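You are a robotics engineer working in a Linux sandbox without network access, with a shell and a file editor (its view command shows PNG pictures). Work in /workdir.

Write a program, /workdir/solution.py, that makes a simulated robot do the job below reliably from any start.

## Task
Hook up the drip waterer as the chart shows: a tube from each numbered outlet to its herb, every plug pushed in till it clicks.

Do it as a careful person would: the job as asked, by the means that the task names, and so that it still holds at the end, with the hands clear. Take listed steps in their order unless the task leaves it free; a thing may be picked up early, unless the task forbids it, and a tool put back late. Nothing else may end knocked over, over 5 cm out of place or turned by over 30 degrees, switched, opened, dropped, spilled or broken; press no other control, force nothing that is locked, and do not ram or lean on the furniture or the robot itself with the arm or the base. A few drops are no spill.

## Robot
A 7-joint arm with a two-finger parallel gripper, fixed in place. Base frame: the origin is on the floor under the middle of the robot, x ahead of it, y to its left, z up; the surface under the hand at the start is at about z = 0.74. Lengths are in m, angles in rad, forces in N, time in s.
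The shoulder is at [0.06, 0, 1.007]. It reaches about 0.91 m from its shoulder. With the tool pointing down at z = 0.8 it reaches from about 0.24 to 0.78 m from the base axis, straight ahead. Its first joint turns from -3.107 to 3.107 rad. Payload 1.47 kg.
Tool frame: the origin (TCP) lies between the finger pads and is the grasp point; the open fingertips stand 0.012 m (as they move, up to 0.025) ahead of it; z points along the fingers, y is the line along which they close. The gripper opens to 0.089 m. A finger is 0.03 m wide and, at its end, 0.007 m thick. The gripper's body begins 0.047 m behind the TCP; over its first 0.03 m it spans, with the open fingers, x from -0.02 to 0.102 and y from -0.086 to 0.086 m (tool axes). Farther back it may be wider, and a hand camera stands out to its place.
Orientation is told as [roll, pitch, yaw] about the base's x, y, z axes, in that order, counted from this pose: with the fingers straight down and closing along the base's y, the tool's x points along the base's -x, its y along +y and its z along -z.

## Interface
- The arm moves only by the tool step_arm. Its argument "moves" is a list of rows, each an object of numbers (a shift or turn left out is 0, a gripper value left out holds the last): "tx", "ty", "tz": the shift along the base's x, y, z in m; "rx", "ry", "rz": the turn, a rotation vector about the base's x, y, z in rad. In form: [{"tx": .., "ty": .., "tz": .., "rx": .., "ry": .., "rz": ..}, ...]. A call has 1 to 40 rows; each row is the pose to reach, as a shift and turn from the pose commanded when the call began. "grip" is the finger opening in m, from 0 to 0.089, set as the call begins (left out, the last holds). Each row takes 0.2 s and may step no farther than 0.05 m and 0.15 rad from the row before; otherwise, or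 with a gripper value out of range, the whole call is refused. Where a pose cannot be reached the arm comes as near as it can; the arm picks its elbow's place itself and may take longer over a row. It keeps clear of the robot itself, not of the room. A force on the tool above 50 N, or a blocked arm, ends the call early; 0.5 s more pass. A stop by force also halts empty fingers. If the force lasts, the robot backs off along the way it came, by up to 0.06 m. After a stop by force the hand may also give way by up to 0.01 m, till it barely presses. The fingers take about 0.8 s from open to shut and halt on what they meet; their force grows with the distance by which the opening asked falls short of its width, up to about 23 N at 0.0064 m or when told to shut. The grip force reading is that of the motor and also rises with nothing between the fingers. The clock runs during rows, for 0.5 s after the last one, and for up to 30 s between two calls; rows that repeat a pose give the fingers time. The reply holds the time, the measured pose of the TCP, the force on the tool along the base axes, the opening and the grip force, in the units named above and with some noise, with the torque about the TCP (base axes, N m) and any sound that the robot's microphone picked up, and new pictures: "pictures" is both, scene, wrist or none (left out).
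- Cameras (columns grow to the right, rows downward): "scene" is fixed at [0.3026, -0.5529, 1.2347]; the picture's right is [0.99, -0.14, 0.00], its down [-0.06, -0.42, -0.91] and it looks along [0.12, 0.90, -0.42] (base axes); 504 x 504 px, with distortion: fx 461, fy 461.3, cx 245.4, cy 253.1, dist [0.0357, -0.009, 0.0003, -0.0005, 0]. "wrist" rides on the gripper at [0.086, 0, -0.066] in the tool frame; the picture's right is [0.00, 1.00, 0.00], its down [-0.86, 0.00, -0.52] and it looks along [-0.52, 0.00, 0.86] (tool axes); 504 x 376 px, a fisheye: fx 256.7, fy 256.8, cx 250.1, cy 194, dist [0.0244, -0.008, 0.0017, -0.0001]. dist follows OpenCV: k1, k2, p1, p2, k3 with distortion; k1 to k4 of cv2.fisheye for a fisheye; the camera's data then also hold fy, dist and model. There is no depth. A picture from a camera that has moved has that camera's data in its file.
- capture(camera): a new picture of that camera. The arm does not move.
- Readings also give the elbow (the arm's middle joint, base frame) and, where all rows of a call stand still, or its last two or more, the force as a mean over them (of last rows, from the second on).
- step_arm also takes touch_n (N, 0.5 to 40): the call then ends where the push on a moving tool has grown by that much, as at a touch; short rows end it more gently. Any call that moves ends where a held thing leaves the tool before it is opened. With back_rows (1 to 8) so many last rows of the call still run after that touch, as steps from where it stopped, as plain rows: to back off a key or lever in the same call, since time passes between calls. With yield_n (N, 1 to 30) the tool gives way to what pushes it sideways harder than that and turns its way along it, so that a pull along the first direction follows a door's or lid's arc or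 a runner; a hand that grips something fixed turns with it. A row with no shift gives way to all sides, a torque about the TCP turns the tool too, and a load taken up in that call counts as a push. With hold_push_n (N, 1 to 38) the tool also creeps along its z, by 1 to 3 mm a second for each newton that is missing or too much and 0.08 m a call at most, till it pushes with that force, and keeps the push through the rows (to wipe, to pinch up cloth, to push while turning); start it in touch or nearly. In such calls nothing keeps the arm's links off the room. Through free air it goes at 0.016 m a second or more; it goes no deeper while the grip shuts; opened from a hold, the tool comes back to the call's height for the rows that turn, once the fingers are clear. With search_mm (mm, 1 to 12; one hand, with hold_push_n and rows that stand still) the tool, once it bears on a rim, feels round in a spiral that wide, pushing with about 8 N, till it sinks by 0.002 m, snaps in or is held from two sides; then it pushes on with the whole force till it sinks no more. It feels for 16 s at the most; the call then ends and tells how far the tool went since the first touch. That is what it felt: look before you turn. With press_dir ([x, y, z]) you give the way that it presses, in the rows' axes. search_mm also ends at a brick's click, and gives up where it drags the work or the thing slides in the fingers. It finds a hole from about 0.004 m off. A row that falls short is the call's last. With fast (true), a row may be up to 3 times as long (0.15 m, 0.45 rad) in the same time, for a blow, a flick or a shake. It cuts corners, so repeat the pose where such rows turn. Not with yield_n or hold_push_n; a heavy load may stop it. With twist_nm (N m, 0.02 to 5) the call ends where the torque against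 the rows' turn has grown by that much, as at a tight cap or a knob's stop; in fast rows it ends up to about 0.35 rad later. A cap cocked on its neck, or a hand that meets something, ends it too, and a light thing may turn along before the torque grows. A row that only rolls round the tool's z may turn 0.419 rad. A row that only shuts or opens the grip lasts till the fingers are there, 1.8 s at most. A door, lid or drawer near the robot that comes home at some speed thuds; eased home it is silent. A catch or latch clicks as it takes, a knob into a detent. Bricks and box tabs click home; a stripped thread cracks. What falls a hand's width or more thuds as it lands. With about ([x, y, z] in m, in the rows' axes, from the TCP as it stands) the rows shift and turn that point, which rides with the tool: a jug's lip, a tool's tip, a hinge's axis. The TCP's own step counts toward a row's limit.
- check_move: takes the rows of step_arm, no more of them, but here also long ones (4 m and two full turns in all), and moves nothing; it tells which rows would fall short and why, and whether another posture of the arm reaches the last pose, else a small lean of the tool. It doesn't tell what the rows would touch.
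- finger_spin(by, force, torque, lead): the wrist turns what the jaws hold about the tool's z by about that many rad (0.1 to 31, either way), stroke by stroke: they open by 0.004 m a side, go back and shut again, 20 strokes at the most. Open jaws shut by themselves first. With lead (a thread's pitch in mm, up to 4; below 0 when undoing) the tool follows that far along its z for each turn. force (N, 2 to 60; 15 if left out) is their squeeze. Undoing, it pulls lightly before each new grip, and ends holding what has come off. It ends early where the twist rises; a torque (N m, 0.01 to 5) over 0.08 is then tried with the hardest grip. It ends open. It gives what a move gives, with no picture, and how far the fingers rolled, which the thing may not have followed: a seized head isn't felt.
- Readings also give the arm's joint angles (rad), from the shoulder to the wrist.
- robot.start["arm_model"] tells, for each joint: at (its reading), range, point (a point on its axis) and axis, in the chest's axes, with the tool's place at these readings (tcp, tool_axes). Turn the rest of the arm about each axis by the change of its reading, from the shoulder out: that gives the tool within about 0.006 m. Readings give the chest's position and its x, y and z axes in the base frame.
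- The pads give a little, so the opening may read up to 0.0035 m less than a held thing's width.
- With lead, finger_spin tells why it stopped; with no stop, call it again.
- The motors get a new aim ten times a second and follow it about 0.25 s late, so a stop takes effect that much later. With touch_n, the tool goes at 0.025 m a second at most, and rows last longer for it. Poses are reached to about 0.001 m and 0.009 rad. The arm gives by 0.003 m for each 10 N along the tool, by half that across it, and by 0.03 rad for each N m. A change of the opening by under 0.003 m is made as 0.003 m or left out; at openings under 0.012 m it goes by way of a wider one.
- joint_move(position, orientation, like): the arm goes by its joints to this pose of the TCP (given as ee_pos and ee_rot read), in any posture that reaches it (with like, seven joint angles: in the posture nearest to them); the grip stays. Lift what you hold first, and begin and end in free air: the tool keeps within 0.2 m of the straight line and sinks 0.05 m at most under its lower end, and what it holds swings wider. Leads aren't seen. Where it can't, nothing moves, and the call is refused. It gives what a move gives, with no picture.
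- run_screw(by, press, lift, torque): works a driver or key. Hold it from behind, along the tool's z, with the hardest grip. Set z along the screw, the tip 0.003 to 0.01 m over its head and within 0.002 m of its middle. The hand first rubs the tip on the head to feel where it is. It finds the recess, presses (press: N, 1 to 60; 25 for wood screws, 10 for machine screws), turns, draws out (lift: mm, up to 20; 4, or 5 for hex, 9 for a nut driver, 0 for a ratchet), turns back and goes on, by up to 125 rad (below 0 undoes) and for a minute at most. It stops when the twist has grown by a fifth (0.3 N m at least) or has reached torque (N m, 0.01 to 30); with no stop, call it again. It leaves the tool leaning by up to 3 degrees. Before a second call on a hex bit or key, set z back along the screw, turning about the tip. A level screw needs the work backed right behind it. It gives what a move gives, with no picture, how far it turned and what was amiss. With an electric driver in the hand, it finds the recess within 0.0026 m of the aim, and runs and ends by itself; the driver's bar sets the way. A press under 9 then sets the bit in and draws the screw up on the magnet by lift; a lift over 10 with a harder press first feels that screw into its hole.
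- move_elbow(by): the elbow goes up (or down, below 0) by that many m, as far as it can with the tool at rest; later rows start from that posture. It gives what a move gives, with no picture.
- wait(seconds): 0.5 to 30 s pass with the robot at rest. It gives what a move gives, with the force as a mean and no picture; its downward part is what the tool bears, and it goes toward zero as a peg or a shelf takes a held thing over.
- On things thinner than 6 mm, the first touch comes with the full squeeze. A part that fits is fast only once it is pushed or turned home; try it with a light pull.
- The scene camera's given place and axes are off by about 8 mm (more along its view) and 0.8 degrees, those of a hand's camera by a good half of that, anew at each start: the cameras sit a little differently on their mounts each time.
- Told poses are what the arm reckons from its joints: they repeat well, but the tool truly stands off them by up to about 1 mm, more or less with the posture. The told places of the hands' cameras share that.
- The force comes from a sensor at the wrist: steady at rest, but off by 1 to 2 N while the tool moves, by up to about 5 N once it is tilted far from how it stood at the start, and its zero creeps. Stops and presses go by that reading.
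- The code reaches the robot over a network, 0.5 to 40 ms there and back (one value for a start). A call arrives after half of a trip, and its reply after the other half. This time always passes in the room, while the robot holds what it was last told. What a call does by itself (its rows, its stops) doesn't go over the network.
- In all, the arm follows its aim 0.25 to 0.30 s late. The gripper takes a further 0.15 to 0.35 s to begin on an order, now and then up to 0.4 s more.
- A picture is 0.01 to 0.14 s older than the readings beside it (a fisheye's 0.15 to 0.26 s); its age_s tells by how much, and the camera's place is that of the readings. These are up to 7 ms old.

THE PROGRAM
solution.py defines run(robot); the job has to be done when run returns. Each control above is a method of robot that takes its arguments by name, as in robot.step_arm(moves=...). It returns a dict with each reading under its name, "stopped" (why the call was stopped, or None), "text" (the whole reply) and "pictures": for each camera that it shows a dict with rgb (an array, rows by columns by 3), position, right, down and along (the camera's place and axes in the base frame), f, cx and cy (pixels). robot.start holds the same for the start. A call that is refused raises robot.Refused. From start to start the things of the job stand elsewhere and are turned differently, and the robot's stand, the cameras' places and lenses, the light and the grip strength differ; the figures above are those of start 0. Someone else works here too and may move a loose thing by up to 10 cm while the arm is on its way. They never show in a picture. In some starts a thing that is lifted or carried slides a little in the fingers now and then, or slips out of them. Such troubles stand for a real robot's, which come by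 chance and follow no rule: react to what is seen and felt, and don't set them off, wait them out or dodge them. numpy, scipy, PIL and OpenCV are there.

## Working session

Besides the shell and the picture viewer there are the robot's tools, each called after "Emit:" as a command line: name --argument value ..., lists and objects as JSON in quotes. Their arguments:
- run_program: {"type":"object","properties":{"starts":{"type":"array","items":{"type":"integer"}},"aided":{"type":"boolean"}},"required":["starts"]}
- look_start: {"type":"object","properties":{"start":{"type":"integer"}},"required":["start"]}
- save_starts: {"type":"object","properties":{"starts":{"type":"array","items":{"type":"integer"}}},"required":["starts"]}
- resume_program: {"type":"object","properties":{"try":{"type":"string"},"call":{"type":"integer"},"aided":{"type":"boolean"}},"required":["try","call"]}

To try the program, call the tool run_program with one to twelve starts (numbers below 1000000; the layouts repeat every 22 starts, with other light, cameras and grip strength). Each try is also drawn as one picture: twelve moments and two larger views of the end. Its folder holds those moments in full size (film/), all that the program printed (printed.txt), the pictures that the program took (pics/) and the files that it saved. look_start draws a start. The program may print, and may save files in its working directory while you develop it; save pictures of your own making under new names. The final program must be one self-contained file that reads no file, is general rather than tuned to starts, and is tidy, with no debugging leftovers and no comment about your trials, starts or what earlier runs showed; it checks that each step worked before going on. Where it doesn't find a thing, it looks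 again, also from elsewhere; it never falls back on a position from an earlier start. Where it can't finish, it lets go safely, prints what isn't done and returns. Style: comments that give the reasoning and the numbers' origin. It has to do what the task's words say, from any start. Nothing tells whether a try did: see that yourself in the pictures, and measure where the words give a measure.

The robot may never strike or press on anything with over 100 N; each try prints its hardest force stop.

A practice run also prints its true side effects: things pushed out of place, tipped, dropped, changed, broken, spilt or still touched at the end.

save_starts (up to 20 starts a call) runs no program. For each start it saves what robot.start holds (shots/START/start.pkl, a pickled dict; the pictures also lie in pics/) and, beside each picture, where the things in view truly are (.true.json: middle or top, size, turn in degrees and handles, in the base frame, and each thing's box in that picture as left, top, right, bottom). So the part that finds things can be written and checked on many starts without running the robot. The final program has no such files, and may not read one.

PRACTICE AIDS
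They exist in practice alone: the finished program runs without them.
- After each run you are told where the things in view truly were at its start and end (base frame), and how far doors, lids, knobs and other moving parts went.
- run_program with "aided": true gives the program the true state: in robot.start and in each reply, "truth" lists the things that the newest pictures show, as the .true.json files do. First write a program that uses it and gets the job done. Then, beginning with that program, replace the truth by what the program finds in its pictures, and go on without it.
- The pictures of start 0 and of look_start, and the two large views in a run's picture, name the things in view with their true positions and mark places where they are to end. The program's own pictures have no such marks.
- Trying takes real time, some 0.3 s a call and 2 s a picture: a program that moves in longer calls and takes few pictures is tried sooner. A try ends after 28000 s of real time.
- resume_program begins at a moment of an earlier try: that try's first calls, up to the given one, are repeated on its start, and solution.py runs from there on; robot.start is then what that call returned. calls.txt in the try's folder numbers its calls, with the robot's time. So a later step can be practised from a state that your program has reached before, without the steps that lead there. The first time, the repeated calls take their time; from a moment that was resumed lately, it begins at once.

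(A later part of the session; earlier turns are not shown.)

```bash
cd /workdir; sed -n 240,420p src/i_job.py
```

```text
        best = costs.argmin()
        return costs[best], shifts[best], turns[best]

    def set_down(self, pose, over):
        """Takes what is held over to a pose on the table, `over` metres above it, and lowers it there."""
        arm = self.arm
        arm.move(arm.pose.at_height(max(arm.pos[2], pose.pos[2] + over)), pace=0.01, touch_n=5)
        lifted = arm.pose
        way = [step.within_reach(0.14, 0.64) for step in arm.path([pose.at_height(arm.pos[2])], 0.06)]
        if not arm.move(*way, pace=0.02, touch_n=4):      # a tube has caught: ease off
            arm.move(arm.pose.shifted((lifted.pos - arm.pos) * min(0.035 / (norm(lifted.pos - arm.pos) + 1e-6), 1)), pace=0.01)
        # The fingertips stay 0.003 off the table, which is as well as its height is known.
        floor = max(pose.pos[2] + 0.001, TABLE + 0.003 - lowest_tip(arm.axes))
        arm.move(arm.pose.at_height(floor + 0.008), pace=0.01, touch_n=5)
        arm.move(arm.pose.at_height(floor), pace=0.002, touch_n=3)

    def lifts(self, plug, socket):
        """Ways of picking a plug out by its top, each as its cost and the action. Such a grip clears the tubes beside it."""
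        bench = self.bench
        if plug.hidden or abs(plug.pitch) > 35 * DEG or plug.centre[2] < TABLE - 0.002:
            return
        hemmed_in = min(norm(p.centre - plug.centre) for p in bench.plugs if p is not plug) < 0.024
        clutter = Clutter(bench.plugs, plug, 0.36)
        # With the fingers over only one end of the body, they also miss a tube that lies across its other end.
        stations = sorted((0.0, 0.018, -0.018), key=lambda along: clutter.overlaid(plug, along))
        # Only with the camera ahead can the hand go on to the grasp for the socket without letting go.
        for turned in (False, True):
            cost, pose = easiest([top_pose(plug, 0.0, wrap(plug.heading + np.pi * turned), lean * DEG, roll * DEG)
                                  for lean in (0, 25) for roll in (0, 12, -12)], bench.boxes)
            cost += 1.5 * turned + 3 * hemmed_in + clutter.overlaid(plug, stations[0]) + 0.5 * self.clear_spot(plug)[0]
            yield cost, functools.partial(self.move_by_top, plug, pose, stations, None if turned else socket)

    def pulls(self, plug):
        """Ways of dragging a plug clear by its tube, each as its cost and the action."""
        bench, tube, mate = self.bench, plug.tube, plug.mate
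        clutter, stations = Clutter(bench.plugs, plug, TUBE_LENGTH), np.arange(3, min(len(tube), Tracer.STEPS) - 4)
        onward = bearing(tube[stations + 2] - tube[stations - 2])
        rooms = clutter.room(tube[stations], onward, (-0.012, 0, 0.012)) - FINGER
        costs = (200 * np.maximum(TUBE_GAP / 2 + 0.003 - rooms, 0) + 0.012 * stations
                 + 9 * ((tube[stations, 2] > TABLE + 0.022) | (bench.edge_distance(tube[stations]) < 0.015)))
        shifts = Frame([0, 0, 0], 0.0).grid(*[np.arange(-0.28, 0.281, 0.02)] * 2, 0.0).reshape(-1, 3)
        for stretch in np.array_split(np.arange(len(stations)), 9):
            best = stretch[costs[stretch].argmin()]
            k, way = stations[best], onward[best]
            cost, pose = easiest([pinch_pose(at_height(tube[k], TABLE + TUBE_R), heading, lean * DEG, 0.0, TABLE + 0.0008)
                                  for heading in (way, wrap(way + np.pi)) for lean in (0, 20, 40)], bench.boxes)
            if cost + costs[best] > 9:
                continue
            ends, along = tube[k] + shifts, shifts @ ahead(way)
            chains = dragged(np.r_[tube[k:0:-2], [plug.rear, plug.centre]], shifts)
            barred = ((along < -0.2 * norm(shifts)) | (norm(chains[:, -1] - plug.centre[:2]) < 0.025)
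                      | (bench.edge_distance(ends) < 0.02)
                      | (np.min([box.distance(ends, True) for box in bench.boxes], axis=0) < 0.07)
                      | np.array([strain(pose.shifted(shift)) > 0.9 for shift in shifts]))
            spots = self.spot_cost(plug, chains[:, -1], bearing(chains[:, -1] - chains[:, -2]), TUBE_LENGTH) + 3 * norm(shifts)
            if mate.socket:
                barred |= norm(ends - mate.rear) > TUBE_LENGTH - k * Tracer.STRIDE - 0.02
            else:   # the rest of the tube is pushed along before the hand
                pushed = mate.centre + np.maximum(along, 0)[:, None] * ahead(mate.heading) * 0.7 + shifts * 0.3
                spots += 0.5 * self.spot_cost(mate, pushed, np.full(len(shifts), mate.heading), TUBE_LENGTH)
            spots += 9 * barred + 3 * self.arch_cost(tube[k], shifts)
            gap = float(np.clip(2 * rooms[best] - 0.006, TUBE_GAP, PLUG_GAP))
            yield (cost + costs[best] + spots.min() + 0.6,
                   functools.partial(self.move_by_tube, plug, tube[k], pose, gap, shifts[spots.argmin()]))

    def rearrange(self, plug, socket):
        """Moves a plug that can't be taken as it lies to where it can; after repeated failures, by the next best way.

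        Returns how it sits in the hand, if it could be kept there for the socket.
        """
        options = sorted((option for option in [*self.lifts(plug, socket), *self.pulls(plug)] if option[0] < 9), key=lambda o: o[0])
        say('rearrange', plug.troubles, [(round(float(c), 2), 'top' + 'X' * (a.args[3] is None) if len(a.args) == 4 else int(np.argmin(norm(plug.tube - a.args[1])))) for c, a in options])  #dbg
        if not options:
            raise Setback('a plug lies where the hand can reach neither it nor its tube')
        return options[max(plug.troubles - 1, 0) % len(options)][1]()

    def move_by_top(self, plug, plan, stations, socket):
        arm = self.arm
        self.look_closely(plug, plan)
        heading = wrap(plug.heading + np.pi * (np.cos(plan.heading - plug.heading) < 0))
        if TABLE - 0.001 < plug.centre[2] < TABLE + PLUG_R + 0.002:
            plug.centre[2] = TABLE + PLUG_R
        plug.handled = plug.mate.handled = True
        poses = [top_pose(plug, along * (0.4 if plan.lean else 1), heading, plan.lean, plan.roll) for along in stations]
        poses = [pose for pose in poses if room_for(HAND, pose, self.bench.boxes) > 0.002]
        # Where the fingers land on two tubes at every station, the pads' friction still holds the plug by its upper flanks.
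        for slack, pose in itertools.product((0.002, 0.0055), poses):
            if self.come_down(pose, PLUG_GAP, False, slack):
                break
            arm.shift(UP * 0.02)
        else:
            raise Setback('a plug could not be picked out')
        if not self.grips(0.009, 0.022):
            raise Setback('a plug could not be picked out')
        held = (plug.centre - arm.pos) @ arm.axes
        _, shift, turn = self.clear_spot(plug)
        say('by top', self.bench.row.axes @ shift, round(turn / DEG))  #dbg
        spot = Pose(at_height(plug.centre + shift, TABLE + PLUG_R), heading + turn, plan.lean)
        over_arches = norm(shift) > 0.15 and self.arch_cost(plug.centre, shift[None]) > 0.5
        self.set_down(spot.shifted(-spot.axes @ held), CARRY_Z - TABLE if over_arches else 0.025)
        if arm.opening < 0.009:
            raise Setback('a plug slipped out of the fingers')
        plug.heading, plug.pitch = wrap(plug.heading + arm.pose.heading - heading), 0.0
        plug.centre = at_height(arm.pos + arm.axes @ held, TABLE + PLUG_R)
        return self.regrip(plug, socket) if socket else None

    def grip_tube(self, plug, point, pose, gap):
        """Shuts the fingers on a plug's tube at a point of it."""
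        view = self.look_down_at(point, pose, 1)[0]
        aside = np.arange(-0.009, 0.0091, 0.0005)
        profile = view.sample(view.rubber, Frame(point, pose.heading).grid([-0.005, 0, 0.005], aside, point[2])).mean(0)
        profile = ndimage.uniform_filter1d(profile, 11)
        best = np.argmax(profile - 10 * np.abs(aside))
        say('tube at', self.bench.row.to_local(point).round(3), profile[best], aside[best], gap)  #dbg
        pose = pose.shifted(left_of(pose.heading) * aside[best])
        plug.handled = plug.mate.handled = True
        # If a finger lands on a neighbouring tube, that one is taken along.
        for width in (gap, gap + 0.012, gap + 0.024) if profile[best] > 0.4 else ():
            if self.come_down(pose, width, True):
                if self.grips(0.0025, 0.008 if width == gap else 0.013):
                    return
                break
            self.arm.shift(UP * 0.02)
        raise Setback('a tube could not be gripped')

    def move_by_tube(self, plug, point, pose, gap, shift):
        say('by tube', self.bench.row.axes @ shift)  #dbg
        self.grip_tube(plug, point, pose, gap)
        self.set_down(self.arm.pose.shifted(shift), 0.02)

    def plan_haul(self, plug):
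        """Where to straddle a tube that hangs over the edge, and the hand's poses there and at the end of its run."""
        bench, anchor, tube = self.bench, at_height(plug.mate.rear, TABLE + TUBE_R), plug.mate.tube
        clutter = Clutter(bench.plugs, plug, TUBE_LENGTH)
        brink = max(np.argmax(bench.edge_distance(tube) < 0.015), 10)
        stations = np.arange(brink - 7, brink)
        onward = bearing(tube[stations + 1] - tube[stations - 2])
        best = np.argmax(np.minimum(clutter.room(tube[stations], onward, (-0.012, 0, 0.012)), 0.025) + 0.0005 * stations)
        point, now = tube[stations[best]], bearing(tube[stations[best]] - anchor)
        options = []
        for span, turn in itertools.product(np.arange(0.3, 0.51, 0.04), np.arange(-84, 85, 3) * DEG):
            end = anchor + span * ahead(bench.row.heading + np.pi + turn)
            way = np.linspace(at_height(point, end[2]), end, 25)
            reach = norm((way - SHOULDER)[:, :2])
            shortfalls = [(0.024 - clutter.tree.query(way[3:, :2])[0].min()) * 80, (0.015 - bench.edge_distance(way).min()) * 200,
                          (0.2 - reach.min()) * 30, (reach.max() - 0.7) * 30, (0.5 - span) * 8]
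            options.append((np.maximum(shortfalls, 0).sum() + abs(bench.edge_distance(end)[0] - 0.04) * 5, end))
        end = min(options, key=lambda option: option[0])[1]
        runs = [[pinch_pose(place, heading + turn, lean * DEG, 0.0, TABLE + 0.0008)
                 for place, turn in ((point, 0.0), (end, wrap(bearing(end - anchor) - now)))]
                for heading in (onward[best], wrap(onward[best] + np.pi)) for lean in (0, 20, 40)]
        return point, *min(runs, key=lambda run: sum(min(easiest([pose], bench.boxes)[0], 9) for pose in run))

    def haul(self, plug):
        """Brings up a plug that dangles from the table's edge, the tube's other end being seated.

        The fingers straddle the tube loosely and run along the edge, so that it slides through them. When most
        of it is up, they shut and lift the rest onto the table.
        """
        arm, anchor = self.arm, at_height(plug.mate.rear, TABLE + PLUG_R)
        point, start, end = self.plan_haul(plug)
        say('haul', self.bench.row.to_local([start.pos, end.pos]).round(3).tolist(), round(start.lean / DEG))  #dbg
        self.grip_tube(plug, point, start, PLUG_GAP)
        arm.shift(UP * 0.0015, grip=0.034)      # in a narrower slot the tube jams
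        start = arm.pose
        for _ in range(4):
            way = [step.within_reach(0.14, 0.64) for step in arm.path([end.at_height(start.pos[2])], 0.03)]
            if arm.move(*way, pace=0.015, touch_n=3.5):
                break
            # The tube has snagged on a finger's edge; it comes free when it goes slack.
            back = at_height(anchor - arm.pos, 0.0)
            arm.move(arm.pose.shifted(back * 0.02 / norm(back)), pace=0.01, rest=1)
        if not self.grips(0.0025, 0.016):
            raise Setback('a tube slipped out of the fingers')
        pose, out = arm.pose, at_height(arm.pos - anchor, 0.0)
        headings = bearing(out) + np.linspace(-0.9, 0.9, 37)
        ways = np.array([ahead(heading) for heading in headings])
        best = np.argmin(self.spot_cost(plug, anchor + 0.52 * ways, headings, TUBE_LENGTH) + np.abs(headings - bearing(out)))
        # The tube is to lie a little slack, and to leave the fingers more along the row than it reaches them.
        turn = wrap(headings[best] - pose.heading + np.pi / 2) % np.pi - np.pi / 2
        spot = Pose(at_height(anchor + (norm(out) - 0.03) * ways[best], pose.pos[2]), pose.heading + turn, pose.lean)
```

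```bash
cd /workdir; cat src/g_grasp.py src/h_bench.py
```

```text
# ---------------------------------------------------------------- grasps

TIP = 0.025             # how far the nearly shut fingertips stand ahead of the TCP
PAD = 0.015             # half a finger's width
FINGER = 0.007          # its thickness
PLUG_GAP = 0.021        # the opening with which the fingers come down round a plug
TUBE_GAP = 0.014        # and round a tube
TWIST = 0.16            # how far a plug is twisted to and fro as it goes in


def hand_points(opening):
    """Points over the fingers, their links, the palm and the camera, in the tool frame."""
    half = opening / 2
    blocks = [((-PAD, PAD), (half, half + FINGER), (-0.014, TIP)), ((-0.011, 0.011), (half, half + 0.012), (-0.014, 0.01)),
              ((-0.035, 0.035), (0.0, 0.049), (-0.12, -0.047)), ((0.072, 0.105), (0.0, 0.022), (-0.095, -0.055))]
    for t in np.linspace(0, 1, 5):
        y, z = half + 0.012 + t * (0.048 - half), -0.014 - t * 0.026
        blocks.append(((-0.008, 0.008), (y, y), (z, z)))
    points = np.concatenate([list(itertools.product(*[np.linspace(a, b, int((b - a) / 0.015) + 2) for a, b in block]))
                             for block in blocks])
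    return np.r_[points, points * [1, -1, 1]]


HAND = hand_points(PLUG_GAP)
OPEN_HAND = hand_points(WIDE_OPEN)


def room_for(hand, pose, boxes):
    return min(box.distance(pose.pos + hand @ pose.axes.T, from_above=True).min() for box in boxes)


def strain(pose):
    """0 for an easy pose, 1 or more for one that the arm can't take."""
    stretch = pose.stretch()    # the arm's own limits are 0.11 and 0.65
    return max(0.0, (stretch - 0.55) / 0.08, (0.24 - stretch) / 0.1, (abs(pose.wrist_turn()) - 2.4) / 0.4)


def awkwardness(pose, boxes):
    """Cost of bringing the hand down to a pose, infinite if it would touch a box or is out of reach."""
    if strain(pose) >= 1:
        return np.inf
    room = room_for(HAND, pose, boxes)
    return np.inf if room < 0.003 else strain(pose) ** 2 + max(0.0, 1 - room / 0.01)


def lowest_tip(axes):
    """Height of the fingertips' lowest corner over the TCP."""
    return min(np.array([x, y * (PLUG_GAP / 2 + FINGER), TIP]) @ axes[2] for x in (-PAD, PAD) for y in (-1, 1))


def pinch_pose(point, heading, lean, roll, tip_z):
    """The pads' lowest corner is `tip_z` high, and the middle of their ends is over the line through `point`."""
    pose = Pose(point, heading, lean, roll)
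    up = attitude(heading, 0.0, roll) @ [0, 0, -1]
    return pose.shifted(up * (tip_z - point[2] - lowest_tip(pose.axes)) / up[2] - ahead(heading) * TIP * np.sin(lean))


def lies_flat(plug):
    """Pictures tell a plug's height to about 0.004 and its pitch to about 9 degrees."""
    return TABLE - 0.001 < plug.centre[2] < TABLE + PLUG_R + 0.004 and abs(plug.pitch) < 10 * DEG


def in_the_air(plug):
    """Held up by its tube or by a socket, clear of what lies on the table."""
    return plug.centre[2] > TABLE + 0.025


def dangles(plug):
    """Hanging from the table's edge, lower than the fingers reach."""
    return plug.centre[2] < TABLE - 0.045


def grasp_pose(plug, lean):
    """The grasp for a socket: camera ahead, the hand leaning back by `lean` against the plug. None if the table is in the way.

    The pads' rear corner reaches below the plug's axis as far as the table lets it. In a grip 0.002 shallower
    than that, the plug rolls out under the push.
    """
    axis, down = np.array([np.cos(lean), 0, np.sin(lean)]), np.array([-np.sin(lean), 0, np.cos(lean)])
    # The plug may slide back by 0.003 under the push, and the pads must not reach the cube before it is home.
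    # The more they lean, the higher their front corner passes.
    shoulder = axis * (axis @ [PAD, 0, TIP] + 0.007 - 0.006 * lean) + down * (down @ [-PAD, 0, TIP] - 0.009)
    pose = Pose(plug.shoulder, plug.heading, lean + plug.pitch)
    pose = pose.shifted(-pose.axes @ shoulder)
    sunk = TABLE - pose.pos[2] - lowest_tip(pose.axes)
    return pose.shifted(-pose.axes @ down * max(sunk, 0)) if sunk < 0.003 else None


class Hold:
    """Where a plug sits between the pads: its shoulder in the tool frame, and the lean at which it is level."""

    def __init__(self, pose, plug):
        self.shoulder = (plug.shoulder - pose.pos) @ pose.axes * [1, 0, 1]
        self.lean = pose.lean - plug.pitch
        self.axis = np.array([np.cos(self.lean), 0, np.sin(self.lean)])
        self.gripped_at = self.shoulder
        self.roll = pose.roll       # of the hand about the plug's axis, at the socket

    @property
    def slip(self):
        """How far the plug stands out farther than it was meant to."""
        return (self.shoulder - self.gripped_at) @ self.axis

    def sits_well(self):
        """Farther back, the pads would meet the cube before the plug is home; farther out, they hold too little of it."""
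        return -0.0035 < self.slip < 0.007

    def pose_for(self, shoulder, heading, roll=0.0):
        pose = Pose(shoulder, heading, self.lean, roll)
        return pose.shifted(-pose.axes @ self.shoulder)

    def match(self, view):
        """Shifts the plug to where its outline shows between the fingers; returns the contrast across that outline."""
        axis, aside = self.axis, np.array([0.0, 1.0, 0.0])
        eye = (view.pos - view.tool_pos) @ view.tool_axes
        points, outward = [], []
        for along, radius, offsets in ((STEM, 0.002, (0, 0.0006, 0.0012)), (0, PLUG_R, (0.0043, 0.005, 0.0057, 0.0064))):
            # The ends of stem and body are seen from ahead, so each shows up to its lower edge.
            centre = self.shoulder + along * axis
            lower = np.cross(axis, aside) * np.tanh(50 * (eye - centre) @ axis / norm(eye - centre))
            points += [centre + y * aside + np.sqrt(radius ** 2 - y * y) * lower for y in np.r_[offsets, np.negative(offsets)]]
            outward += [axis] * (2 * len(offsets))
        for along, side in itertools.product((0.0045, 0.0065, 0.0085), (-aside, aside)):
            points.append(self.shoulder + along * axis + STEM_R * side)
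            outward.append(side)
        shifts = (np.arange(-0.012, 0.012, 0.0003)[:, None, None] * axis
                  + np.arange(-0.002, 0.0021, 0.0002)[:, None] * aside).reshape(-1, 1, 3)
        # In the colour channel that is lowest against the wood, black and orange are both dark.
        image = cv2.GaussianBlur((view.rgb / view.wood).min(-1).astype(np.float32), (0, 0), 0.7)
        inside, outside = (view.sample(image, view.tool_pos + (points + shifts + gap * np.array(outward)) @ view.tool_axes.T)
                           for gap in (-0.0006, 0.0006))
        contrast = np.clip(outside - inside, 0, 1).mean(1)
        best = np.argmax(contrast - 4 * norm(shifts[:, 0]))
        say('in hand', round(contrast[best], 2), (shifts[best, 0] @ axis * 1000).round(1), (shifts[best, 0, 1] * 1000).round(1))  #dbg
        if contrast[best] > 0.1:
            self.shoulder = self.shoulder + shifts[best, 0]
        return contrast[best]

    def lower(self, drop, axes):
        """The plug turned out lower in the hand by `drop`. It moves along the line of sight, which pictures leave open."""
        sight = (self.shoulder - CAMERA_IN_TOOL) * [1, 0, 1]
        self.shoulder = self.shoulder - sight * drop / (axes @ sight)[2]


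def insertion_roll(hold, socket, boxes):
    """The roll about the plug's axis that suits a socket best, with room to twist either way, and its cost."""
    options = []
    for roll in np.array([0, 12, -12, 24, -24, 36, -36]) * DEG:
        # The pads end close to the cube by design, so the hand is tried a little short of home.
        poses = [hold.pose_for(socket.mouth - ahead(socket.heading) * 0.002, socket.heading, roll + twist)
                 for twist in (-TWIST, TWIST)]
        options.append((max(awkwardness(pose, boxes) for pose in poses) + 0.6 * abs(roll), roll))
        if options[-1][0] < 0.7 and roll == 0:
            break
    return min(options, key=lambda option: option[0])


def suitable_leans(socket, boxes):
    """The leans with which the hand fits in front of a socket, and their costs. The less lean, the more of a plug the pads hold."""
    options = []
    for lean in np.array([10, 14, 20, 26, 32, 39]) * DEG:
        weakness = 6 * max(lean - 13 * DEG, 0)
        if weakness < min(options, default=(np.inf,))[0] + 0.5:
            plug = socket.seated_plug()
            options.append((weakness + insertion_roll(Hold(grasp_pose(plug, lean), plug), socket, boxes)[0], lean))
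    return [(cost, lean) for cost, lean in options if cost < min(options)[0] + 0.5]


def plan_plug_grasp(plug, socket, boxes):
    """The pose in which to grip a plug, as it lies, for a socket; None if there is none."""
    if lies_flat(plug):
        plug = Plug(at_height(plug.centre, TABLE + PLUG_R), plug.heading)
    poses = [(cost, grasp_pose(plug, lean)) for cost, lean in suitable_leans(socket, boxes)]
    options = [(cost + awkwardness(pose, boxes), pose) for cost, pose in poses if pose and abs(plug.pitch) < 40 * DEG]
    return min((option for option in options if option[0] < np.inf), key=lambda option: option[0], default=(0, None))[1]


def top_pose(plug, along, heading, lean, roll):
    """The pads end 0.0018 under the plug's axis, `along` ahead of its middle, and so just over a tube on the table."""
    point = plug.centre + along * ahead(plug.heading) + ahead(heading) * 0.012 * (lean > 0)     # leaning, their rear corner grips
    return pinch_pose(point, heading, lean, roll, plug.centre[2] - 0.0018 - (PLUG_GAP / 2 + FINGER) * abs(np.sin(roll)))


def easiest(poses, boxes):
    """Cost and pose of the best of some grasps that only serve to move something."""
    return min(((awkwardness(p, boxes) + p.lean + 2 * abs(p.roll) + 0.05 * abs(p.wrist_turn()), p) for p in poses),
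               key=lambda option: option[0])


class Clutter:
    """Everything on the table but one plug and the first `own` metres of its tube, as seen from above."""

    def __init__(self, plugs, plug, own):
        points = []
        for other in plugs:
            if other is not plug:
                outline = [other.centre + other.axis * s + left_of(other.heading) * t
                           for s in (-0.01, -0.003, 0.003, 0.01) for t in (-0.005, 0.005)]
                points.append(np.array(outline + [other.centre + other.axis * s for s in (-0.018, 0.016, 0.021)]))
            # Each plug answers for its half of the tube, where the trace from it is surest.
            tube = other.tube[:Tracer.STEPS // 2 + 3]
            along = np.r_[np.arange(len(tube)), np.arange(len(tube) - 1) + 0.5] * Tracer.STRIDE
            from_plug = along if other is plug else TUBE_LENGTH - along if other is plug.mate else along + own
            points.append(np.concatenate([tube, (tube[1:] + tube[:-1]) / 2])[from_plug >= own])
        self.points = np.concatenate(points)
        self.tree = cKDTree(self.points[:, :2])

    def overlaid(self, plug, along):
        """True if fingers that come down round the top of a plug, `along` ahead of its middle, would land on something."""
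        u, v, z = np.abs(Frame(plug.centre + along * ahead(plug.heading), plug.heading).to_local(self.points)).T
        across = (v < PLUG_R) & (plug.centre[2] < TABLE + PLUG_R + 0.003)
        raised = (v < PLUG_GAP / 2 + FINGER + TUBE_R) & (z > plug.centre[2] + 0.005)
        return bool(((u < PAD + TUBE_R) & (across | raised)).any())

    def room(self, centres, headings, spots=(-0.019, -0.01, -0.001, 0.009)):
        """Free width on either side of a plug lying there, or of a piece of tube."""
        ways = np.stack([np.cos(headings), np.sin(headings)], -1)
        points = np.asarray(centres)[..., None, :2] + np.array(spots)[:, None] * ways[..., None, :]
        return self.tree.query(points)[0].min(-1) - TUBE_R


def free_width(view, plug):
    """How far to either side of a plug the bare table reaches, in a picture taken from straight above it."""
    along, aside = np.arange(-0.025, 0.02, 0.001), np.arange(-0.03, 0.0301, 0.0005)
    points = Frame(plug.centre, plug.heading).grid(along, aside, plug.centre[2] - 0.002)
    taken = np.maximum(view.sample(view.rubber, points), view.sample(view.orange, points)) > 0.5
    taken &= np.abs(aside) > PLUG_GAP / 2       # nearer in lie the plug itself and its deep shadow
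    return np.abs(aside)[ndimage.binary_opening(taken, np.ones((3, 3))).any(0)].min(initial=0.03)


def lies_reversed(view, plug):
    """True if, seen from close above, the tube leaves the end that was taken for the stem and not the other."""
    def runs_on(end):
        fans = [end.rear - np.arange(0.006, 0.026, 0.002)[:, None] * ahead(end.heading + turn) for turn in np.linspace(-0.5, 0.5, 11)]
        return view.sample(view.rubber, np.array(fans)).mean(1).max()
    return runs_on(plug.reversed()) > runs_on(plug) + 0.5


def dragged(chain, shifts):
    """Where a chain of points ends up when its first one is pulled along each of the shifts."""
    chains = np.repeat(chain[None, :, :2], len(shifts), axis=0)
    lengths = norm(np.diff(chain, axis=0))
    for _ in range(20):
        chains[:, 0] += shifts[:, :2] / 20
        for k, length in enumerate(lengths):
            link = chains[:, k + 1] - chains[:, k]
            chains[:, k + 1] = chains[:, k] + link * (length / np.maximum(norm(link), 1e-6))[:, None]
    return chains


# ---------------------------------------------------------------- what is where

class Setback(Exception):
    """A step didn't work out: the hand has to let go, and the bench has to be looked over again."""


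class Bench:
    # Camera places (u, v) in the row's frame. They are staggered, so that no tube runs along all baselines.
    SWEEP = [(0.0, 0.28), (-0.14, 0.22), (-0.22, 0.03), (0.03, -0.05), (-0.12, -0.25), (0.02, -0.38)]
    SECOND_LOOK = [(-0.16, -0.45), (-0.30, -0.20), (-0.07, 0.08), (-0.30, 0.25), (-0.10, 0.45)]

    def __init__(self, arm):
        self.arm, self.mount, self.boxes = arm, np.zeros(6), make_boxes()
        self.row = None         # frame at the middle outlet, facing the row of boxes
        self.partner = {}       # the socket at the other end of each socket's tube, by the chart
        self.plugs = []
        self.tried = []         # where plugs lay when the hand went for them
        self.survey = self.to_edge = None

    def view(self):
        if 'wrist' not in self.arm.reply['pictures']:
            self.arm.shift([0, 0, 0], rest=1, pictures='wrist')
        return View(self.arm.reply, self.mount)

    def look(self, camera, heading, lean, least=0.26):
        """A picture with open fingers from as near to a place of the camera as the arm gets with ease."""
        pose = Pose(camera, heading, lean)
        pose = pose.shifted(-pose.axes @ CAMERA_IN_TOOL).within_reach(least, 0.61)
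        while pose.pos[2] < FREE_Z and room_for(OPEN_HAND, pose, self.boxes) < 0.025:
            pose = pose.shifted(0.01 * UP).within_reach(least, 0.61)
        if not self.arm.travel(pose, rest=2, grip=WIDE_OPEN, pictures='wrist'):
            self.arm.unwind()
            if not self.arm.travel(pose, rest=2, grip=WIDE_OPEN, pictures='wrist'):
                self.arm.shift([0, 0, 0], rest=2, pictures='wrist')
        self.arm.unloaded = self.arm.force
        return self.view()

    def sweep(self, spots, z=1.10):
        """Pictures from several places, each tilted so that the sockets stay inside its upper edge."""
        self.arm.unwind()
        places = [self.row.to_base([u, v, z]) for u, v in spots]
        order = range(len(spots))[::1 if norm(places[0] - self.arm.pos) < norm(places[-1] - self.arm.pos) else -1]
        return [self.look(places[k], self.row.heading, np.arctan2(0.09 - spots[k][0], z - 0.81) - 10 * DEG) for k in order]

    def find_row(self):
        """The tubes lie in front of the boxes and along them, which tells where to look for those."""
        frame, here = tube_bundle(self.view()), bearing(self.arm.pos - SHOULDER)
        for swing in (0, -0.8, 0.8, -1.6, 1.6, -2.2):
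            if frame is None:
                heading = np.clip(here + swing, -2.2, 2.2)
                frame = tube_bundle(self.look(at_height(SHOULDER + 0.45 * ahead(heading), 1.2), heading, 12 * DEG))
            if frame is not None:
                views = [self.look(frame.to_base([0.12, 0, 1.2]), frame.heading, 12 * DEG)]
                frame = tube_bundle(views[0]) or frame
                self.row = Frame(frame.to_base([0.14, 0, 0]), frame.heading)
                if self.place_boxes(views + self.sweep([(0, -0.2), (0, 0.2)], 1.17), views):
                    ends = sorted((s.mouth for s in self.sockets), key=lambda p: p @ left_of(self.row.heading))
                    self.row = Frame(self.boxes[0].frame.origin, bearing(ends[-1] - ends[0]) - np.pi / 2)
                    return views
                frame = None
        raise Setback('the waterer and the herb boxes were not found')

    def place_boxes(self, views, kept=None):
        for spots in ([], [(0.02, -0.3), (0.04, 0.0), (0.02, 0.3)], [(0.09, 0.25), (0.1, -0.02), (0.09, -0.3)]):
            views = views + (self.sweep(spots, 1.15) if spots else [])
            if find_boxes(views, self.row, self.boxes):
                if kept is not None:
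                    kept[:] = views
                return True
        return False

    @property
    def sockets(self):
        return [socket for box in self.boxes for socket in box.sockets]

    def study(self):
        """The first look round: the boxes, the camera's own place, the tubes and the chart."""
        high = self.find_row()
        views = self.sweep(self.SWEEP)
        for _ in range(2):
            plugs = find_plugs(Survey(views, self.row), self.inside_a_box)
            if len(plugs) >= 5:
                self.mount = calibrate(high + views, plugs, self.mount)
        say('mount', self.mount.round(4))  #dbg
        self.take_stock(views)
        self.read_chart(views)

    def read_chart(self, views):
        outlets, herbs = self.sockets[:5], self.sockets[5:]
        for v, z, lean in ((0.0, 1.27, 58), (-0.12, 1.25, 62), (0.12, 1.22, 62), (-0.25, 1.27, 58)):
            for herb in herbs:
                if tag_colour(views, herb) is None or v:
                    # With the hand turned sideways the wide picture takes in the label, also close to the base.
                    camera = herb.box.frame.to_base([-0.14, herb.offset + v / 4, 1.04])
                    side = np.sign((camera - SHOULDER) @ left_of(herb.heading)) or 1
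                    views = views + [self.look(camera, herb.heading + side * np.pi / 2, 12 * DEG)]
            swatches = chart_colours(self.look(self.row.to_base([0, v, z]), self.row.heading, lean * DEG), self.row)
            order = match_herbs(swatches, [tag_colour(views, herb) for herb in herbs])
            if order:
                for outlet, k in zip(outlets, order):
                    herbs[k].name = f'the herb of {outlet.name}'
                    self.partner.update({outlet: herbs[k], herbs[k]: outlet})
                return
        raise Setback('the chart could not be matched with the labels')

    def inside_a_box(self, point):
        """The labels' red and orange tags are no plugs."""
        return min(box.distance(point) for box in self.boxes) < 0.004

    def take_stock(self, views=None):
        """Finds the boxes, all ten plugs and the tubes between them anew."""
        if not views:
            self.arm.wait(3)        # a tube that was let go goes on sliding for a moment
            views = self.sweep(self.SWEEP)
        if not self.place_boxes(views):
            raise Setback('the boxes were not found again')
        for more in ([], self.SECOND_LOOK):
            views, self.survey = views + (self.sweep(more, 1.05) if more else []), None
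            self.survey = Survey(views, self.row)
            for socket in self.sockets:
                socket.plugged = socket.plugged and unexplained_orange(views, socket.seated_plug(), []) > 0.25
            plugs = [socket.seated_plug() for socket in self.sockets if socket.plugged]
            plugs += find_plugs(self.survey, self.inside_a_box, plugs, 10 - len(plugs))
            if len(plugs) < (7 if more else 10):
                continue
            while len(plugs) < 10:
                plugs.append(Plug(self.row.origin, 0.0))
                plugs[-1].hidden = True
            link_plugs(Tracer(self.survey, self.boxes), plugs, self.recognise(plugs))
            if more or min(plug.margin for plug in plugs) > 25:
                break
        else:
            raise Setback(f'only {len(plugs)} of the ten plugs were found')
        self.old = self.plugs  #dbg
        self.plugs = plugs
        for plug in plugs:
            plug.troubles = sum(norm(place - plug.centre) < (0.08 if plug.hidden else 0.015) for place in self.tried)
        self.to_edge = ndimage.distance_transform_edt(self.survey.on_table()) * self.survey.STEP
        keep('stock', self, plugs)  #dbg

    def recognise(self, plugs):
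        """What the last look says against each pair of plugs being one tube's, given that most things stay put."""
        def move_cost(old, new):
            way = norm(old.centre - new.centre)
            if old.socket or new.socket:
                return 0 if old.socket is new.socket else 200
            if old.hidden or new.hidden:
                return 40
            return 60 * way if old.handled else min(40 * min(way / 0.008, 1) ** 2 + 300 * way, 100)

        def least(costs):
            return costs[linear_sum_assignment(costs)].sum()

        if not self.plugs:
            return np.zeros((10, 10))
        costs = np.array([[move_cost(old, new) for new in plugs] for old in self.plugs], float)
        same = np.array([[costs[i, k] + least(np.delete(np.delete(costs, i, 0), k, 1)) for k in range(10)]
                         for i in range(10)]) - least(costs)
        for old, k in zip(self.plugs, linear_sum_assignment(costs)[1]):
            plug = plugs[k]
            if not old.hidden and norm(old.centre - plug.centre) < 0.012 and abs(np.sin(old.heading - plug.heading)) < 0.4:
                if np.cos(old.heading - plug.heading) < 0:
                    plug.heading, plug.pitch = wrap(plug.heading + np.pi), -plug.pitch
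                plug.way_known = True
        regrets = np.array([[min(old.regret.get(mate, np.inf), 200) if old is not mate else np.inf for mate in self.plugs]
                            for old in self.plugs])
        # A wrong pairing changes two pairs at least, so each of them carries half.
        return (same[:, None, :, None] + same[None, :, None, :] + regrets[:, :, None, None]).min((0, 1)) / 2

    def edge_distance(self, points):
        return ndimage.map_coordinates(self.to_edge, np.moveaxis(self.survey.cell(np.atleast_2d(points)), -1, 0), order=1)

    def open_links(self):
        """The outlets that have no tube to their herb yet."""
        linked = [plug.socket for plug in self.plugs if plug.socket and plug.mate.socket is self.partner[plug.socket]]
        return [outlet for outlet in self.sockets[:5] if outlet not in linked]
```

```bash
cd /workdir; cat src/b_view.py | sed -n 1,182p; cat ed.py rs.py rs2.py off.py
```

```text
# ---------------------------------------------------------------- pictures

class View:
    """A picture of the hand camera. `mount` (turn, shift) corrects the camera's told place."""

    def __init__(self, reply, mount):
        picture = reply['pictures']['wrist']
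        self.rgb, self.opening = np.asarray(picture['rgb'], np.float32), reply['opening']
        self.tool_pos, self.tool_axes = np.array(reply['ee_pos']), tool_axes(reply)
        u, _, vt = np.linalg.svd(np.array([picture['right'], picture['down'], picture['along']]).T)
        self.told_axes, self.told_pos = u @ vt, np.array(picture['position'], float)
        self.focal = np.array([picture['f'], picture['fy']])
        self.centre = np.array([picture['cx'], picture['cy']])
        self.dist = np.array(picture['dist'])
        self.n = reply.get('n')  #dbg
        self.remount(mount)
        self.measure_colours()

    def measure_colours(self):
        """Colours are judged against the table's wood in the same picture, which cancels exposure and cast."""
        r, g, b = np.moveaxis(self.rgb, -1, 0)
        woody = (r > 1.03 * g) & (r < 1.45 * g) & (r > 1.25 * b) & (r > 50)
        self.wood = np.median(self.rgb[woody], axis=0) if woody.sum() > 500 else np.array([140.0, 115.0, 80.0])
        weights = np.array([0.299, 0.587, 0.114])
        self.light = (self.rgb @ weights / (self.wood @ weights)).astype(np.float32)
        # Black plastic may shine, but it stays grey, while the wood keeps its colour in the shade.
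        self.warmth = np.clip((r - b) / (self.wood[0] - self.wood[2]), 0, 0.8).astype(np.float32)
        self.tone = (np.minimum(self.light, 0.8) + self.warmth) / 2
        per_metre = self.focal[0] / max(self.pos[2] - TABLE, 0.1)
        soft = cv2.GaussianBlur(self.light, (0, 0), 0.6)
        ground = cv2.morphologyEx(soft, cv2.MORPH_CLOSE, disc(int(0.028 * per_metre)))
        # A tube shows a quarter of the brightness around it, its shadow two thirds.
        self.dark = np.clip((0.66 - self.light / np.maximum(ground, 0.05)) / 0.42, 0, 1)
        # Close up, deep shadows are told from rubber by their colour.
        soft_rgb = cv2.GaussianBlur(self.rgb, (0, 0), 0.8)
        brown = (1 - (soft_rgb[..., 2] + 3) / (soft_rgb[..., 0] + 3)) / (1 - self.wood[2] / self.wood[0])
        self.rubber = (np.clip(2 - 2 * brown, 0, 1) * np.clip(2 * self.dark, 0, 1)).astype(np.float32)
        red = cv2.GaussianBlur((r / self.wood[0] - g / self.wood[1]).astype(np.float32), (0, 0), 0.6)
        level = cv2.morphologyEx(np.maximum(red, 0), cv2.MORPH_OPEN, disc(int(0.034 * per_metre)))
        self.orange = np.clip((red - level) / 0.35, 0, 1.5)
        self.seen = self.clear_of_hand()
        self.lit = self.seen * np.clip((ground - 0.25) / 0.2, 0.05, 1)

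    def clear_of_hand(self):
        """1 where the picture shows the room, 0 on the fingers, the palm and the lens's black corners."""
        rows, columns = np.indices(self.light.shape)
        mask = (np.hypot(columns - self.centre[0], rows - self.centre[1]) < 272) & (rows < 345)
        mask = mask.astype(np.uint8)
        half = self.opening / 2
        for side in (-1, 1):
            corners = [[x, side * y, z] for x in (-0.015, 0.015) for y, z in
                       ((half, 0.02), (half + 0.012, 0.02), (half, -0.02), (0.075, -0.045))]
            hull = cv2.convexHull(self.project_tool(corners).astype(np.int32))
            cv2.fillConvexPoly(mask, hull, 0)
            cv2.polylines(mask, [hull], True, 0, 16)
        mask[:2], mask[:, :2], mask[:, -2:] = 0, 0, 0
        return mask.astype(np.float32)

    def remount(self, mount):
        self.axes = self.told_axes @ Rotation.from_rotvec(mount[:3]).as_matrix()
        self.pos = self.told_pos + self.told_axes @ mount[3:]

    def spread(self, angle):
        k, a2 = self.dist, angle * angle
        return 1 + a2 * (k[0] + a2 * (k[1] + a2 * (k[2] + a2 * k[3])))

    def project(self, points):
        q = (points - self.pos) @ self.axes
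        off = np.hypot(q[..., 0], q[..., 1]) + 1e-12
        angle = np.arctan2(off, q[..., 2])
        return q[..., :2] * (angle * self.spread(np.minimum(angle, 1.5)) / off)[..., None] * self.focal + self.centre

    def project_tool(self, points):
        return self.project(self.tool_pos + np.asarray(points) @ self.tool_axes.T)

    def ray(self, pixels):
        m = (np.asarray(pixels, float) - self.centre) / self.focal
        off = norm(m) + 1e-12
        angle = off
        for _ in range(6):
            angle = off / self.spread(angle)
        return np.concatenate([m * (np.sin(angle) / off)[..., None], np.cos(angle)[..., None]], -1) @ self.axes.T

    def sample(self, image, points):
        """Values of an image of this view at points of the room; 0 outside the picture."""
        pixels = self.project(points).astype(np.float32)
        flat = pixels.reshape(-1, 2)
        padded = np.zeros((-(-len(flat) // 1024) * 1024, 2), np.float32)
        padded[:len(flat)] = flat
        values = cv2.remap(image, padded.reshape(-1, 1024, 2), None, cv2.INTER_LINEAR)
        return values.reshape(len(padded), *image.shape[2:])[:len(flat)].reshape(pixels.shape[:-1] + image.shape[2:])


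class Frame:
    """A level frame: u ahead along `heading`, v to its left, z as in the base frame."""

    def __init__(self, origin, heading):
        self.origin, self.heading = at_height(origin, 0.0), heading
        self.axes = np.array([ahead(heading), left_of(heading), UP])

    def to_base(self, local):
        return self.origin + np.asarray(local, float) @ self.axes

    def to_local(self, points):
        return (np.asarray(points) - self.origin) @ self.axes.T

    def grid(self, us, vs, z):
        u, v = np.meshgrid(us, vs, indexing='ij')
        return self.to_base(np.stack([u, v, np.full_like(u, z)], -1))


def disc(width):
    return cv2.getStructuringElement(cv2.MORPH_ELLIPSE, (width | 1, width | 1))


class Survey:
    """Several views laid over one another at any height: things at that height coincide, others smear out."""
    STEP = 0.0015
    CORNER = np.array([-0.48, -0.80])
    SHAPE = (490, 1000)
    PITCH = 1 / 280     # of the straightened pictures, in metres aside per metre down
    UNIT = 160          # they are kept in bytes, to save memory

    def __init__(self, views, frame):
        self.views, self.frame, self.layers = views, frame, []
        for view in views:
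            # Rays are projected on a grid four times as coarse as the straightened picture.
            rays = frame.grid((np.arange(-400, 400, 4) + 1.5) * self.PITCH, (np.arange(-520, 520, 4) + 1.5) * self.PITCH, -1.0)
            pixels = cv2.resize(view.project(view.pos + rays - frame.origin).astype(np.float32), None, fx=4, fy=4)
            readable = view.lit * (1 - 0.9 * np.minimum(view.orange, 1))
            features = dict(orange=(view.orange, view.seen), warmth=(view.warmth, view.seen),
                            dark=(view.dark, readable), no_tube=((1 - view.dark) ** 2, readable))
            self.layers.append({name: cv2.remap(np.rint(np.dstack([value * weight, weight]) * self.UNIT).astype(np.uint8),
                                                pixels, None, cv2.INTER_LINEAR) for name, (value, weight) in features.items()})

    def level(self, name, z):
        """Mean of a feature over the views that see it, and the number of those views."""
        total = np.zeros(self.SHAPE + (2,), np.float32)
        for view, layers in zip(self.views, self.layers):
            u, v, height = self.frame.to_local(view.pos)
            scale = 1 / ((height - z) * self.PITCH)
            warp = np.array([[self.STEP * scale, 0, (self.CORNER[1] - v) * scale + 520],
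                             [0, self.STEP * scale, (self.CORNER[0] - u) * scale + 400]])
            total += cv2.warpAffine(layers[name], warp, self.SHAPE[::-1], flags=cv2.INTER_LINEAR | cv2.WARP_INVERSE_MAP)
        return total[..., 0] / np.maximum(total[..., 1], 0.1), total[..., 1] / self.UNIT

    def on_table(self):
        """The largest stretch of wood; the floor beyond its edge is grey."""
        warmth, count = self.level('warmth', TABLE)
        wood = cv2.morphologyEx(((warmth > 0.4) & (count > 0.5)).astype(np.uint8), cv2.MORPH_CLOSE, disc(21))
        labels, _ = ndimage.label(cv2.morphologyEx(wood, cv2.MORPH_OPEN, disc(21)))
        return ndimage.binary_fill_holes(labels == 1 + np.argmax(np.bincount(labels.ravel(), minlength=2)[1:]))

    def point(self, cell, z):
        uv = self.CORNER + np.asarray(cell) * self.STEP
        return self.frame.to_base(np.concatenate([uv, np.full(uv.shape[:-1] + (1,), z)], -1))

    def cell(self, points):
        return (self.frame.to_local(points)[..., :2] - self.CORNER) / self.STEP


def tube_bundle(view):
    """Frame at the middle of the tubes that one picture shows, facing across them and away from the robot."""
    step = 0.0025
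    span = np.arange(-0.6, 0.6, step)
    points = Frame(view.pos, 0.0).grid(span, span, TABLE + TUBE_R)
    rgb = view.sample(view.rgb, points)
    # Closing wipes out whatever is thin and dark; a tube is such a line with yellow-brown wood all round.
    ground = cv2.morphologyEx(rgb, cv2.MORPH_CLOSE, disc(9))
    wood = (ground[..., 0] > 1.3 * ground[..., 2]) & (ground[..., 0] > ground[..., 1]) & (ground[..., 0] > 70)
    line = (rgb[..., 0] < 0.55 * ground[..., 0]) & ndimage.binary_erosion(wood, iterations=2)
    labels, _ = ndimage.label(line, np.ones((3, 3)))
    line &= np.bincount(labels.ravel())[labels] > 100
    if line.sum() < 400:
        return None
    soft = cv2.GaussianBlur(line.astype(np.float32), (0, 0), 1.5)
    gx, gy = np.gradient(soft)
    heading = 0.5 * np.arctan2(2 * (gx * gy).sum(), (gx * gx - gy * gy).sum())
    middle = np.median(points[line], axis=0)
    return Frame(middle, heading if ahead(heading) @ (middle - SHOULDER) > 0 else wrap(heading + np.pi))
def sub(f,old,new,cnt=1):
    f='/workdir/src/'+[x for x in __import__('os').listdir('/workdir/src') if x.startswith(f)][0]
    s=open(f).read(); assert s.count(old)>=1,(f,old[:60]); open(f,'w').write(s.replace(old,new) if cnt==0 else s.replace(old,new,cnt))
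def between(f,a,b,new):
    f='/workdir/src/'+[x for x in __import__('os').listdir('/workdir/src') if x.startswith(f)][0]
    s=open(f).read(); i=s.index(a); j=s.index(b,i) if b else len(s); open(f,'w').write(s[:i]+new+s[j:])
"""python rs.py run k 'code' : dev solution that goes on from stock k of a run; prints the call to resume at"""
import sys,subprocess
from off import *
d,k,code=sys.argv[1],int(sys.argv[2]),sys.argv[3]
subprocess.run(['python','mk.py'])
s=state('runs/'+d,k,globals()); print('resume at',max(s['calls']))
open('solution.py','a').write('''

def run(robot):
    import sys; sys.path.insert(0,'/workdir')
    import dev
    def fn(robot):
        s=dev.state('/workdir/runs/%s',%d,globals()); job=Job(robot); b=bench=job.bench; arm=job.arm
        b.mount,b.boxes,b.row,b.partner,b.plugs=s['mount'],s['boxes'],s['row'],s['partner'],s['plugs']
        if not b.partner:
            for o,h in zip(b.sockets[:5],(9,6,8,7,5)): b.partner.update({o:b.sockets[h],b.sockets[h]:o}); b.sockets[h].name='herb '+o.name[-1]
        R=dev.replies('/workdir/runs/%s')
        b.survey=Survey([View(R[n][2],b.mount) for n in s['calls']],b.row); del R
        b.to_edge=ndimage.distance_transform_edt(b.survey.on_table())*b.survey.STEP
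        def cycles(n):
            for _ in range(n):
                try: job.advance()
                except Setback as e: say('SETBACK',e)
                job.let_go(); b.take_stock()
                if not b.open_links(): break
%s
    dev.devrun(globals(),robot,fn)
'''%(d,k,d,''.join('        '+l+'\n' for l in code.split('\n'))))
"""python rs2.py run 'code' : dev solution that studies the bench, takes seated plugs as clicked, and runs the code"""
import sys,subprocess
import nl
o,h,m=nl.setup(sys.argv[1])
subprocess.run(['python','mk.py'])
open('solution.py','a').write('''

def run(robot):
    import sys; sys.path.insert(0,'/workdir')
    import dev
    def fn(robot):
        job=Job(robot); b=bench=job.bench; arm=job.arm
        b.mount=np.array(%s)
        b.row=Frame([%f,%f,0],%f); views=b.sweep(b.SWEEP)
        for s in b.sockets: s.plugged=True
        for o,h in zip(b.sockets[:5],(9,6,8,7,5)): b.partner.update({o:b.sockets[h],b.sockets[h]:o}); b.sockets[h].name='herb '+o.name[-1]
        b.take_stock(views)
        def cycles(n):
            for _ in range(n):
                try: job.advance()
                except Setback as e: say('SETBACK',e)
                job.let_go(); b.take_stock()
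                if not b.open_links(): say('DONE'); break
%s
    dev.devrun(globals(),robot,fn)
'''%(m.tolist(),*o,h,''.join('        '+l+'\n' for l in sys.argv[2].split('\n'))))
from dev import *
core(globals()); say=lambda *a:print('   ',*a); keep=lambda *a:None
np.set_printoptions(precision=3,suppress=True,linewidth=200)
_R={}
def rep(d):
    if d not in _R:
        _R.clear(); out=[]; f=open(f'runs/{d}/replies.pkl','rb')
        while True:
            try: out.append(pickle.load(f))
            except Exception: break
        _R[d]=out
    return _R[d]
def reply(d,n):
    r=dict(rep(d)[n][2]); r['pictures']={c:dict(p,rgb=cv2.imdecode(p['rgb'],1)[...,::-1].copy()) for c,p in r['pictures'].items()}; return r
def job_at(d,k):
    s=state(f'runs/{d}',k,globals()); j=Job(type('R',(),dict(start=reply(d,s['calls'][-1])))()); b=j.bench
    b.mount,b.boxes,b.row,b.partner,b.plugs=s['mount'],s['boxes'],s['row'],s['partner'],s['plugs']; b.old=s['old']; b.calls=s['calls']
    if not b.partner:
        for o,h in zip(b.sockets[:5],(9,6,8,7,5)): b.partner.update({o:b.sockets[h],b.sockets[h]:o}); b.sockets[h].name='herb '+o.name[-1]
    b.survey=Survey([View(reply(d,n),b.mount) for n in s['calls']],b.row)
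    b.to_edge=ndimage.distance_transform_edt(b.survey.on_table())*b.survey.STEP
    return j
def before_line(d,text):
    "call numbers of the last picture before each log line that begins so, with the stock number"
    out=[];n=k=0
    for l in open(f'runs/{d}/log.txt'):
        if l.startswith('  #') and ' PIC ' in l: n=int(l.split()[0][1:])
        if l.startswith('stock'): k=int(l.split()[1])
        if l.startswith(text): out.append((n,k))
    return out
def bgr(v): return np.clip(v.rgb[...,::-1],0,255).astype(np.uint8)
def grey(a): return cv2.cvtColor(np.clip(a*255,0,255).astype(np.uint8),cv2.COLOR_GRAY2BGR)
```

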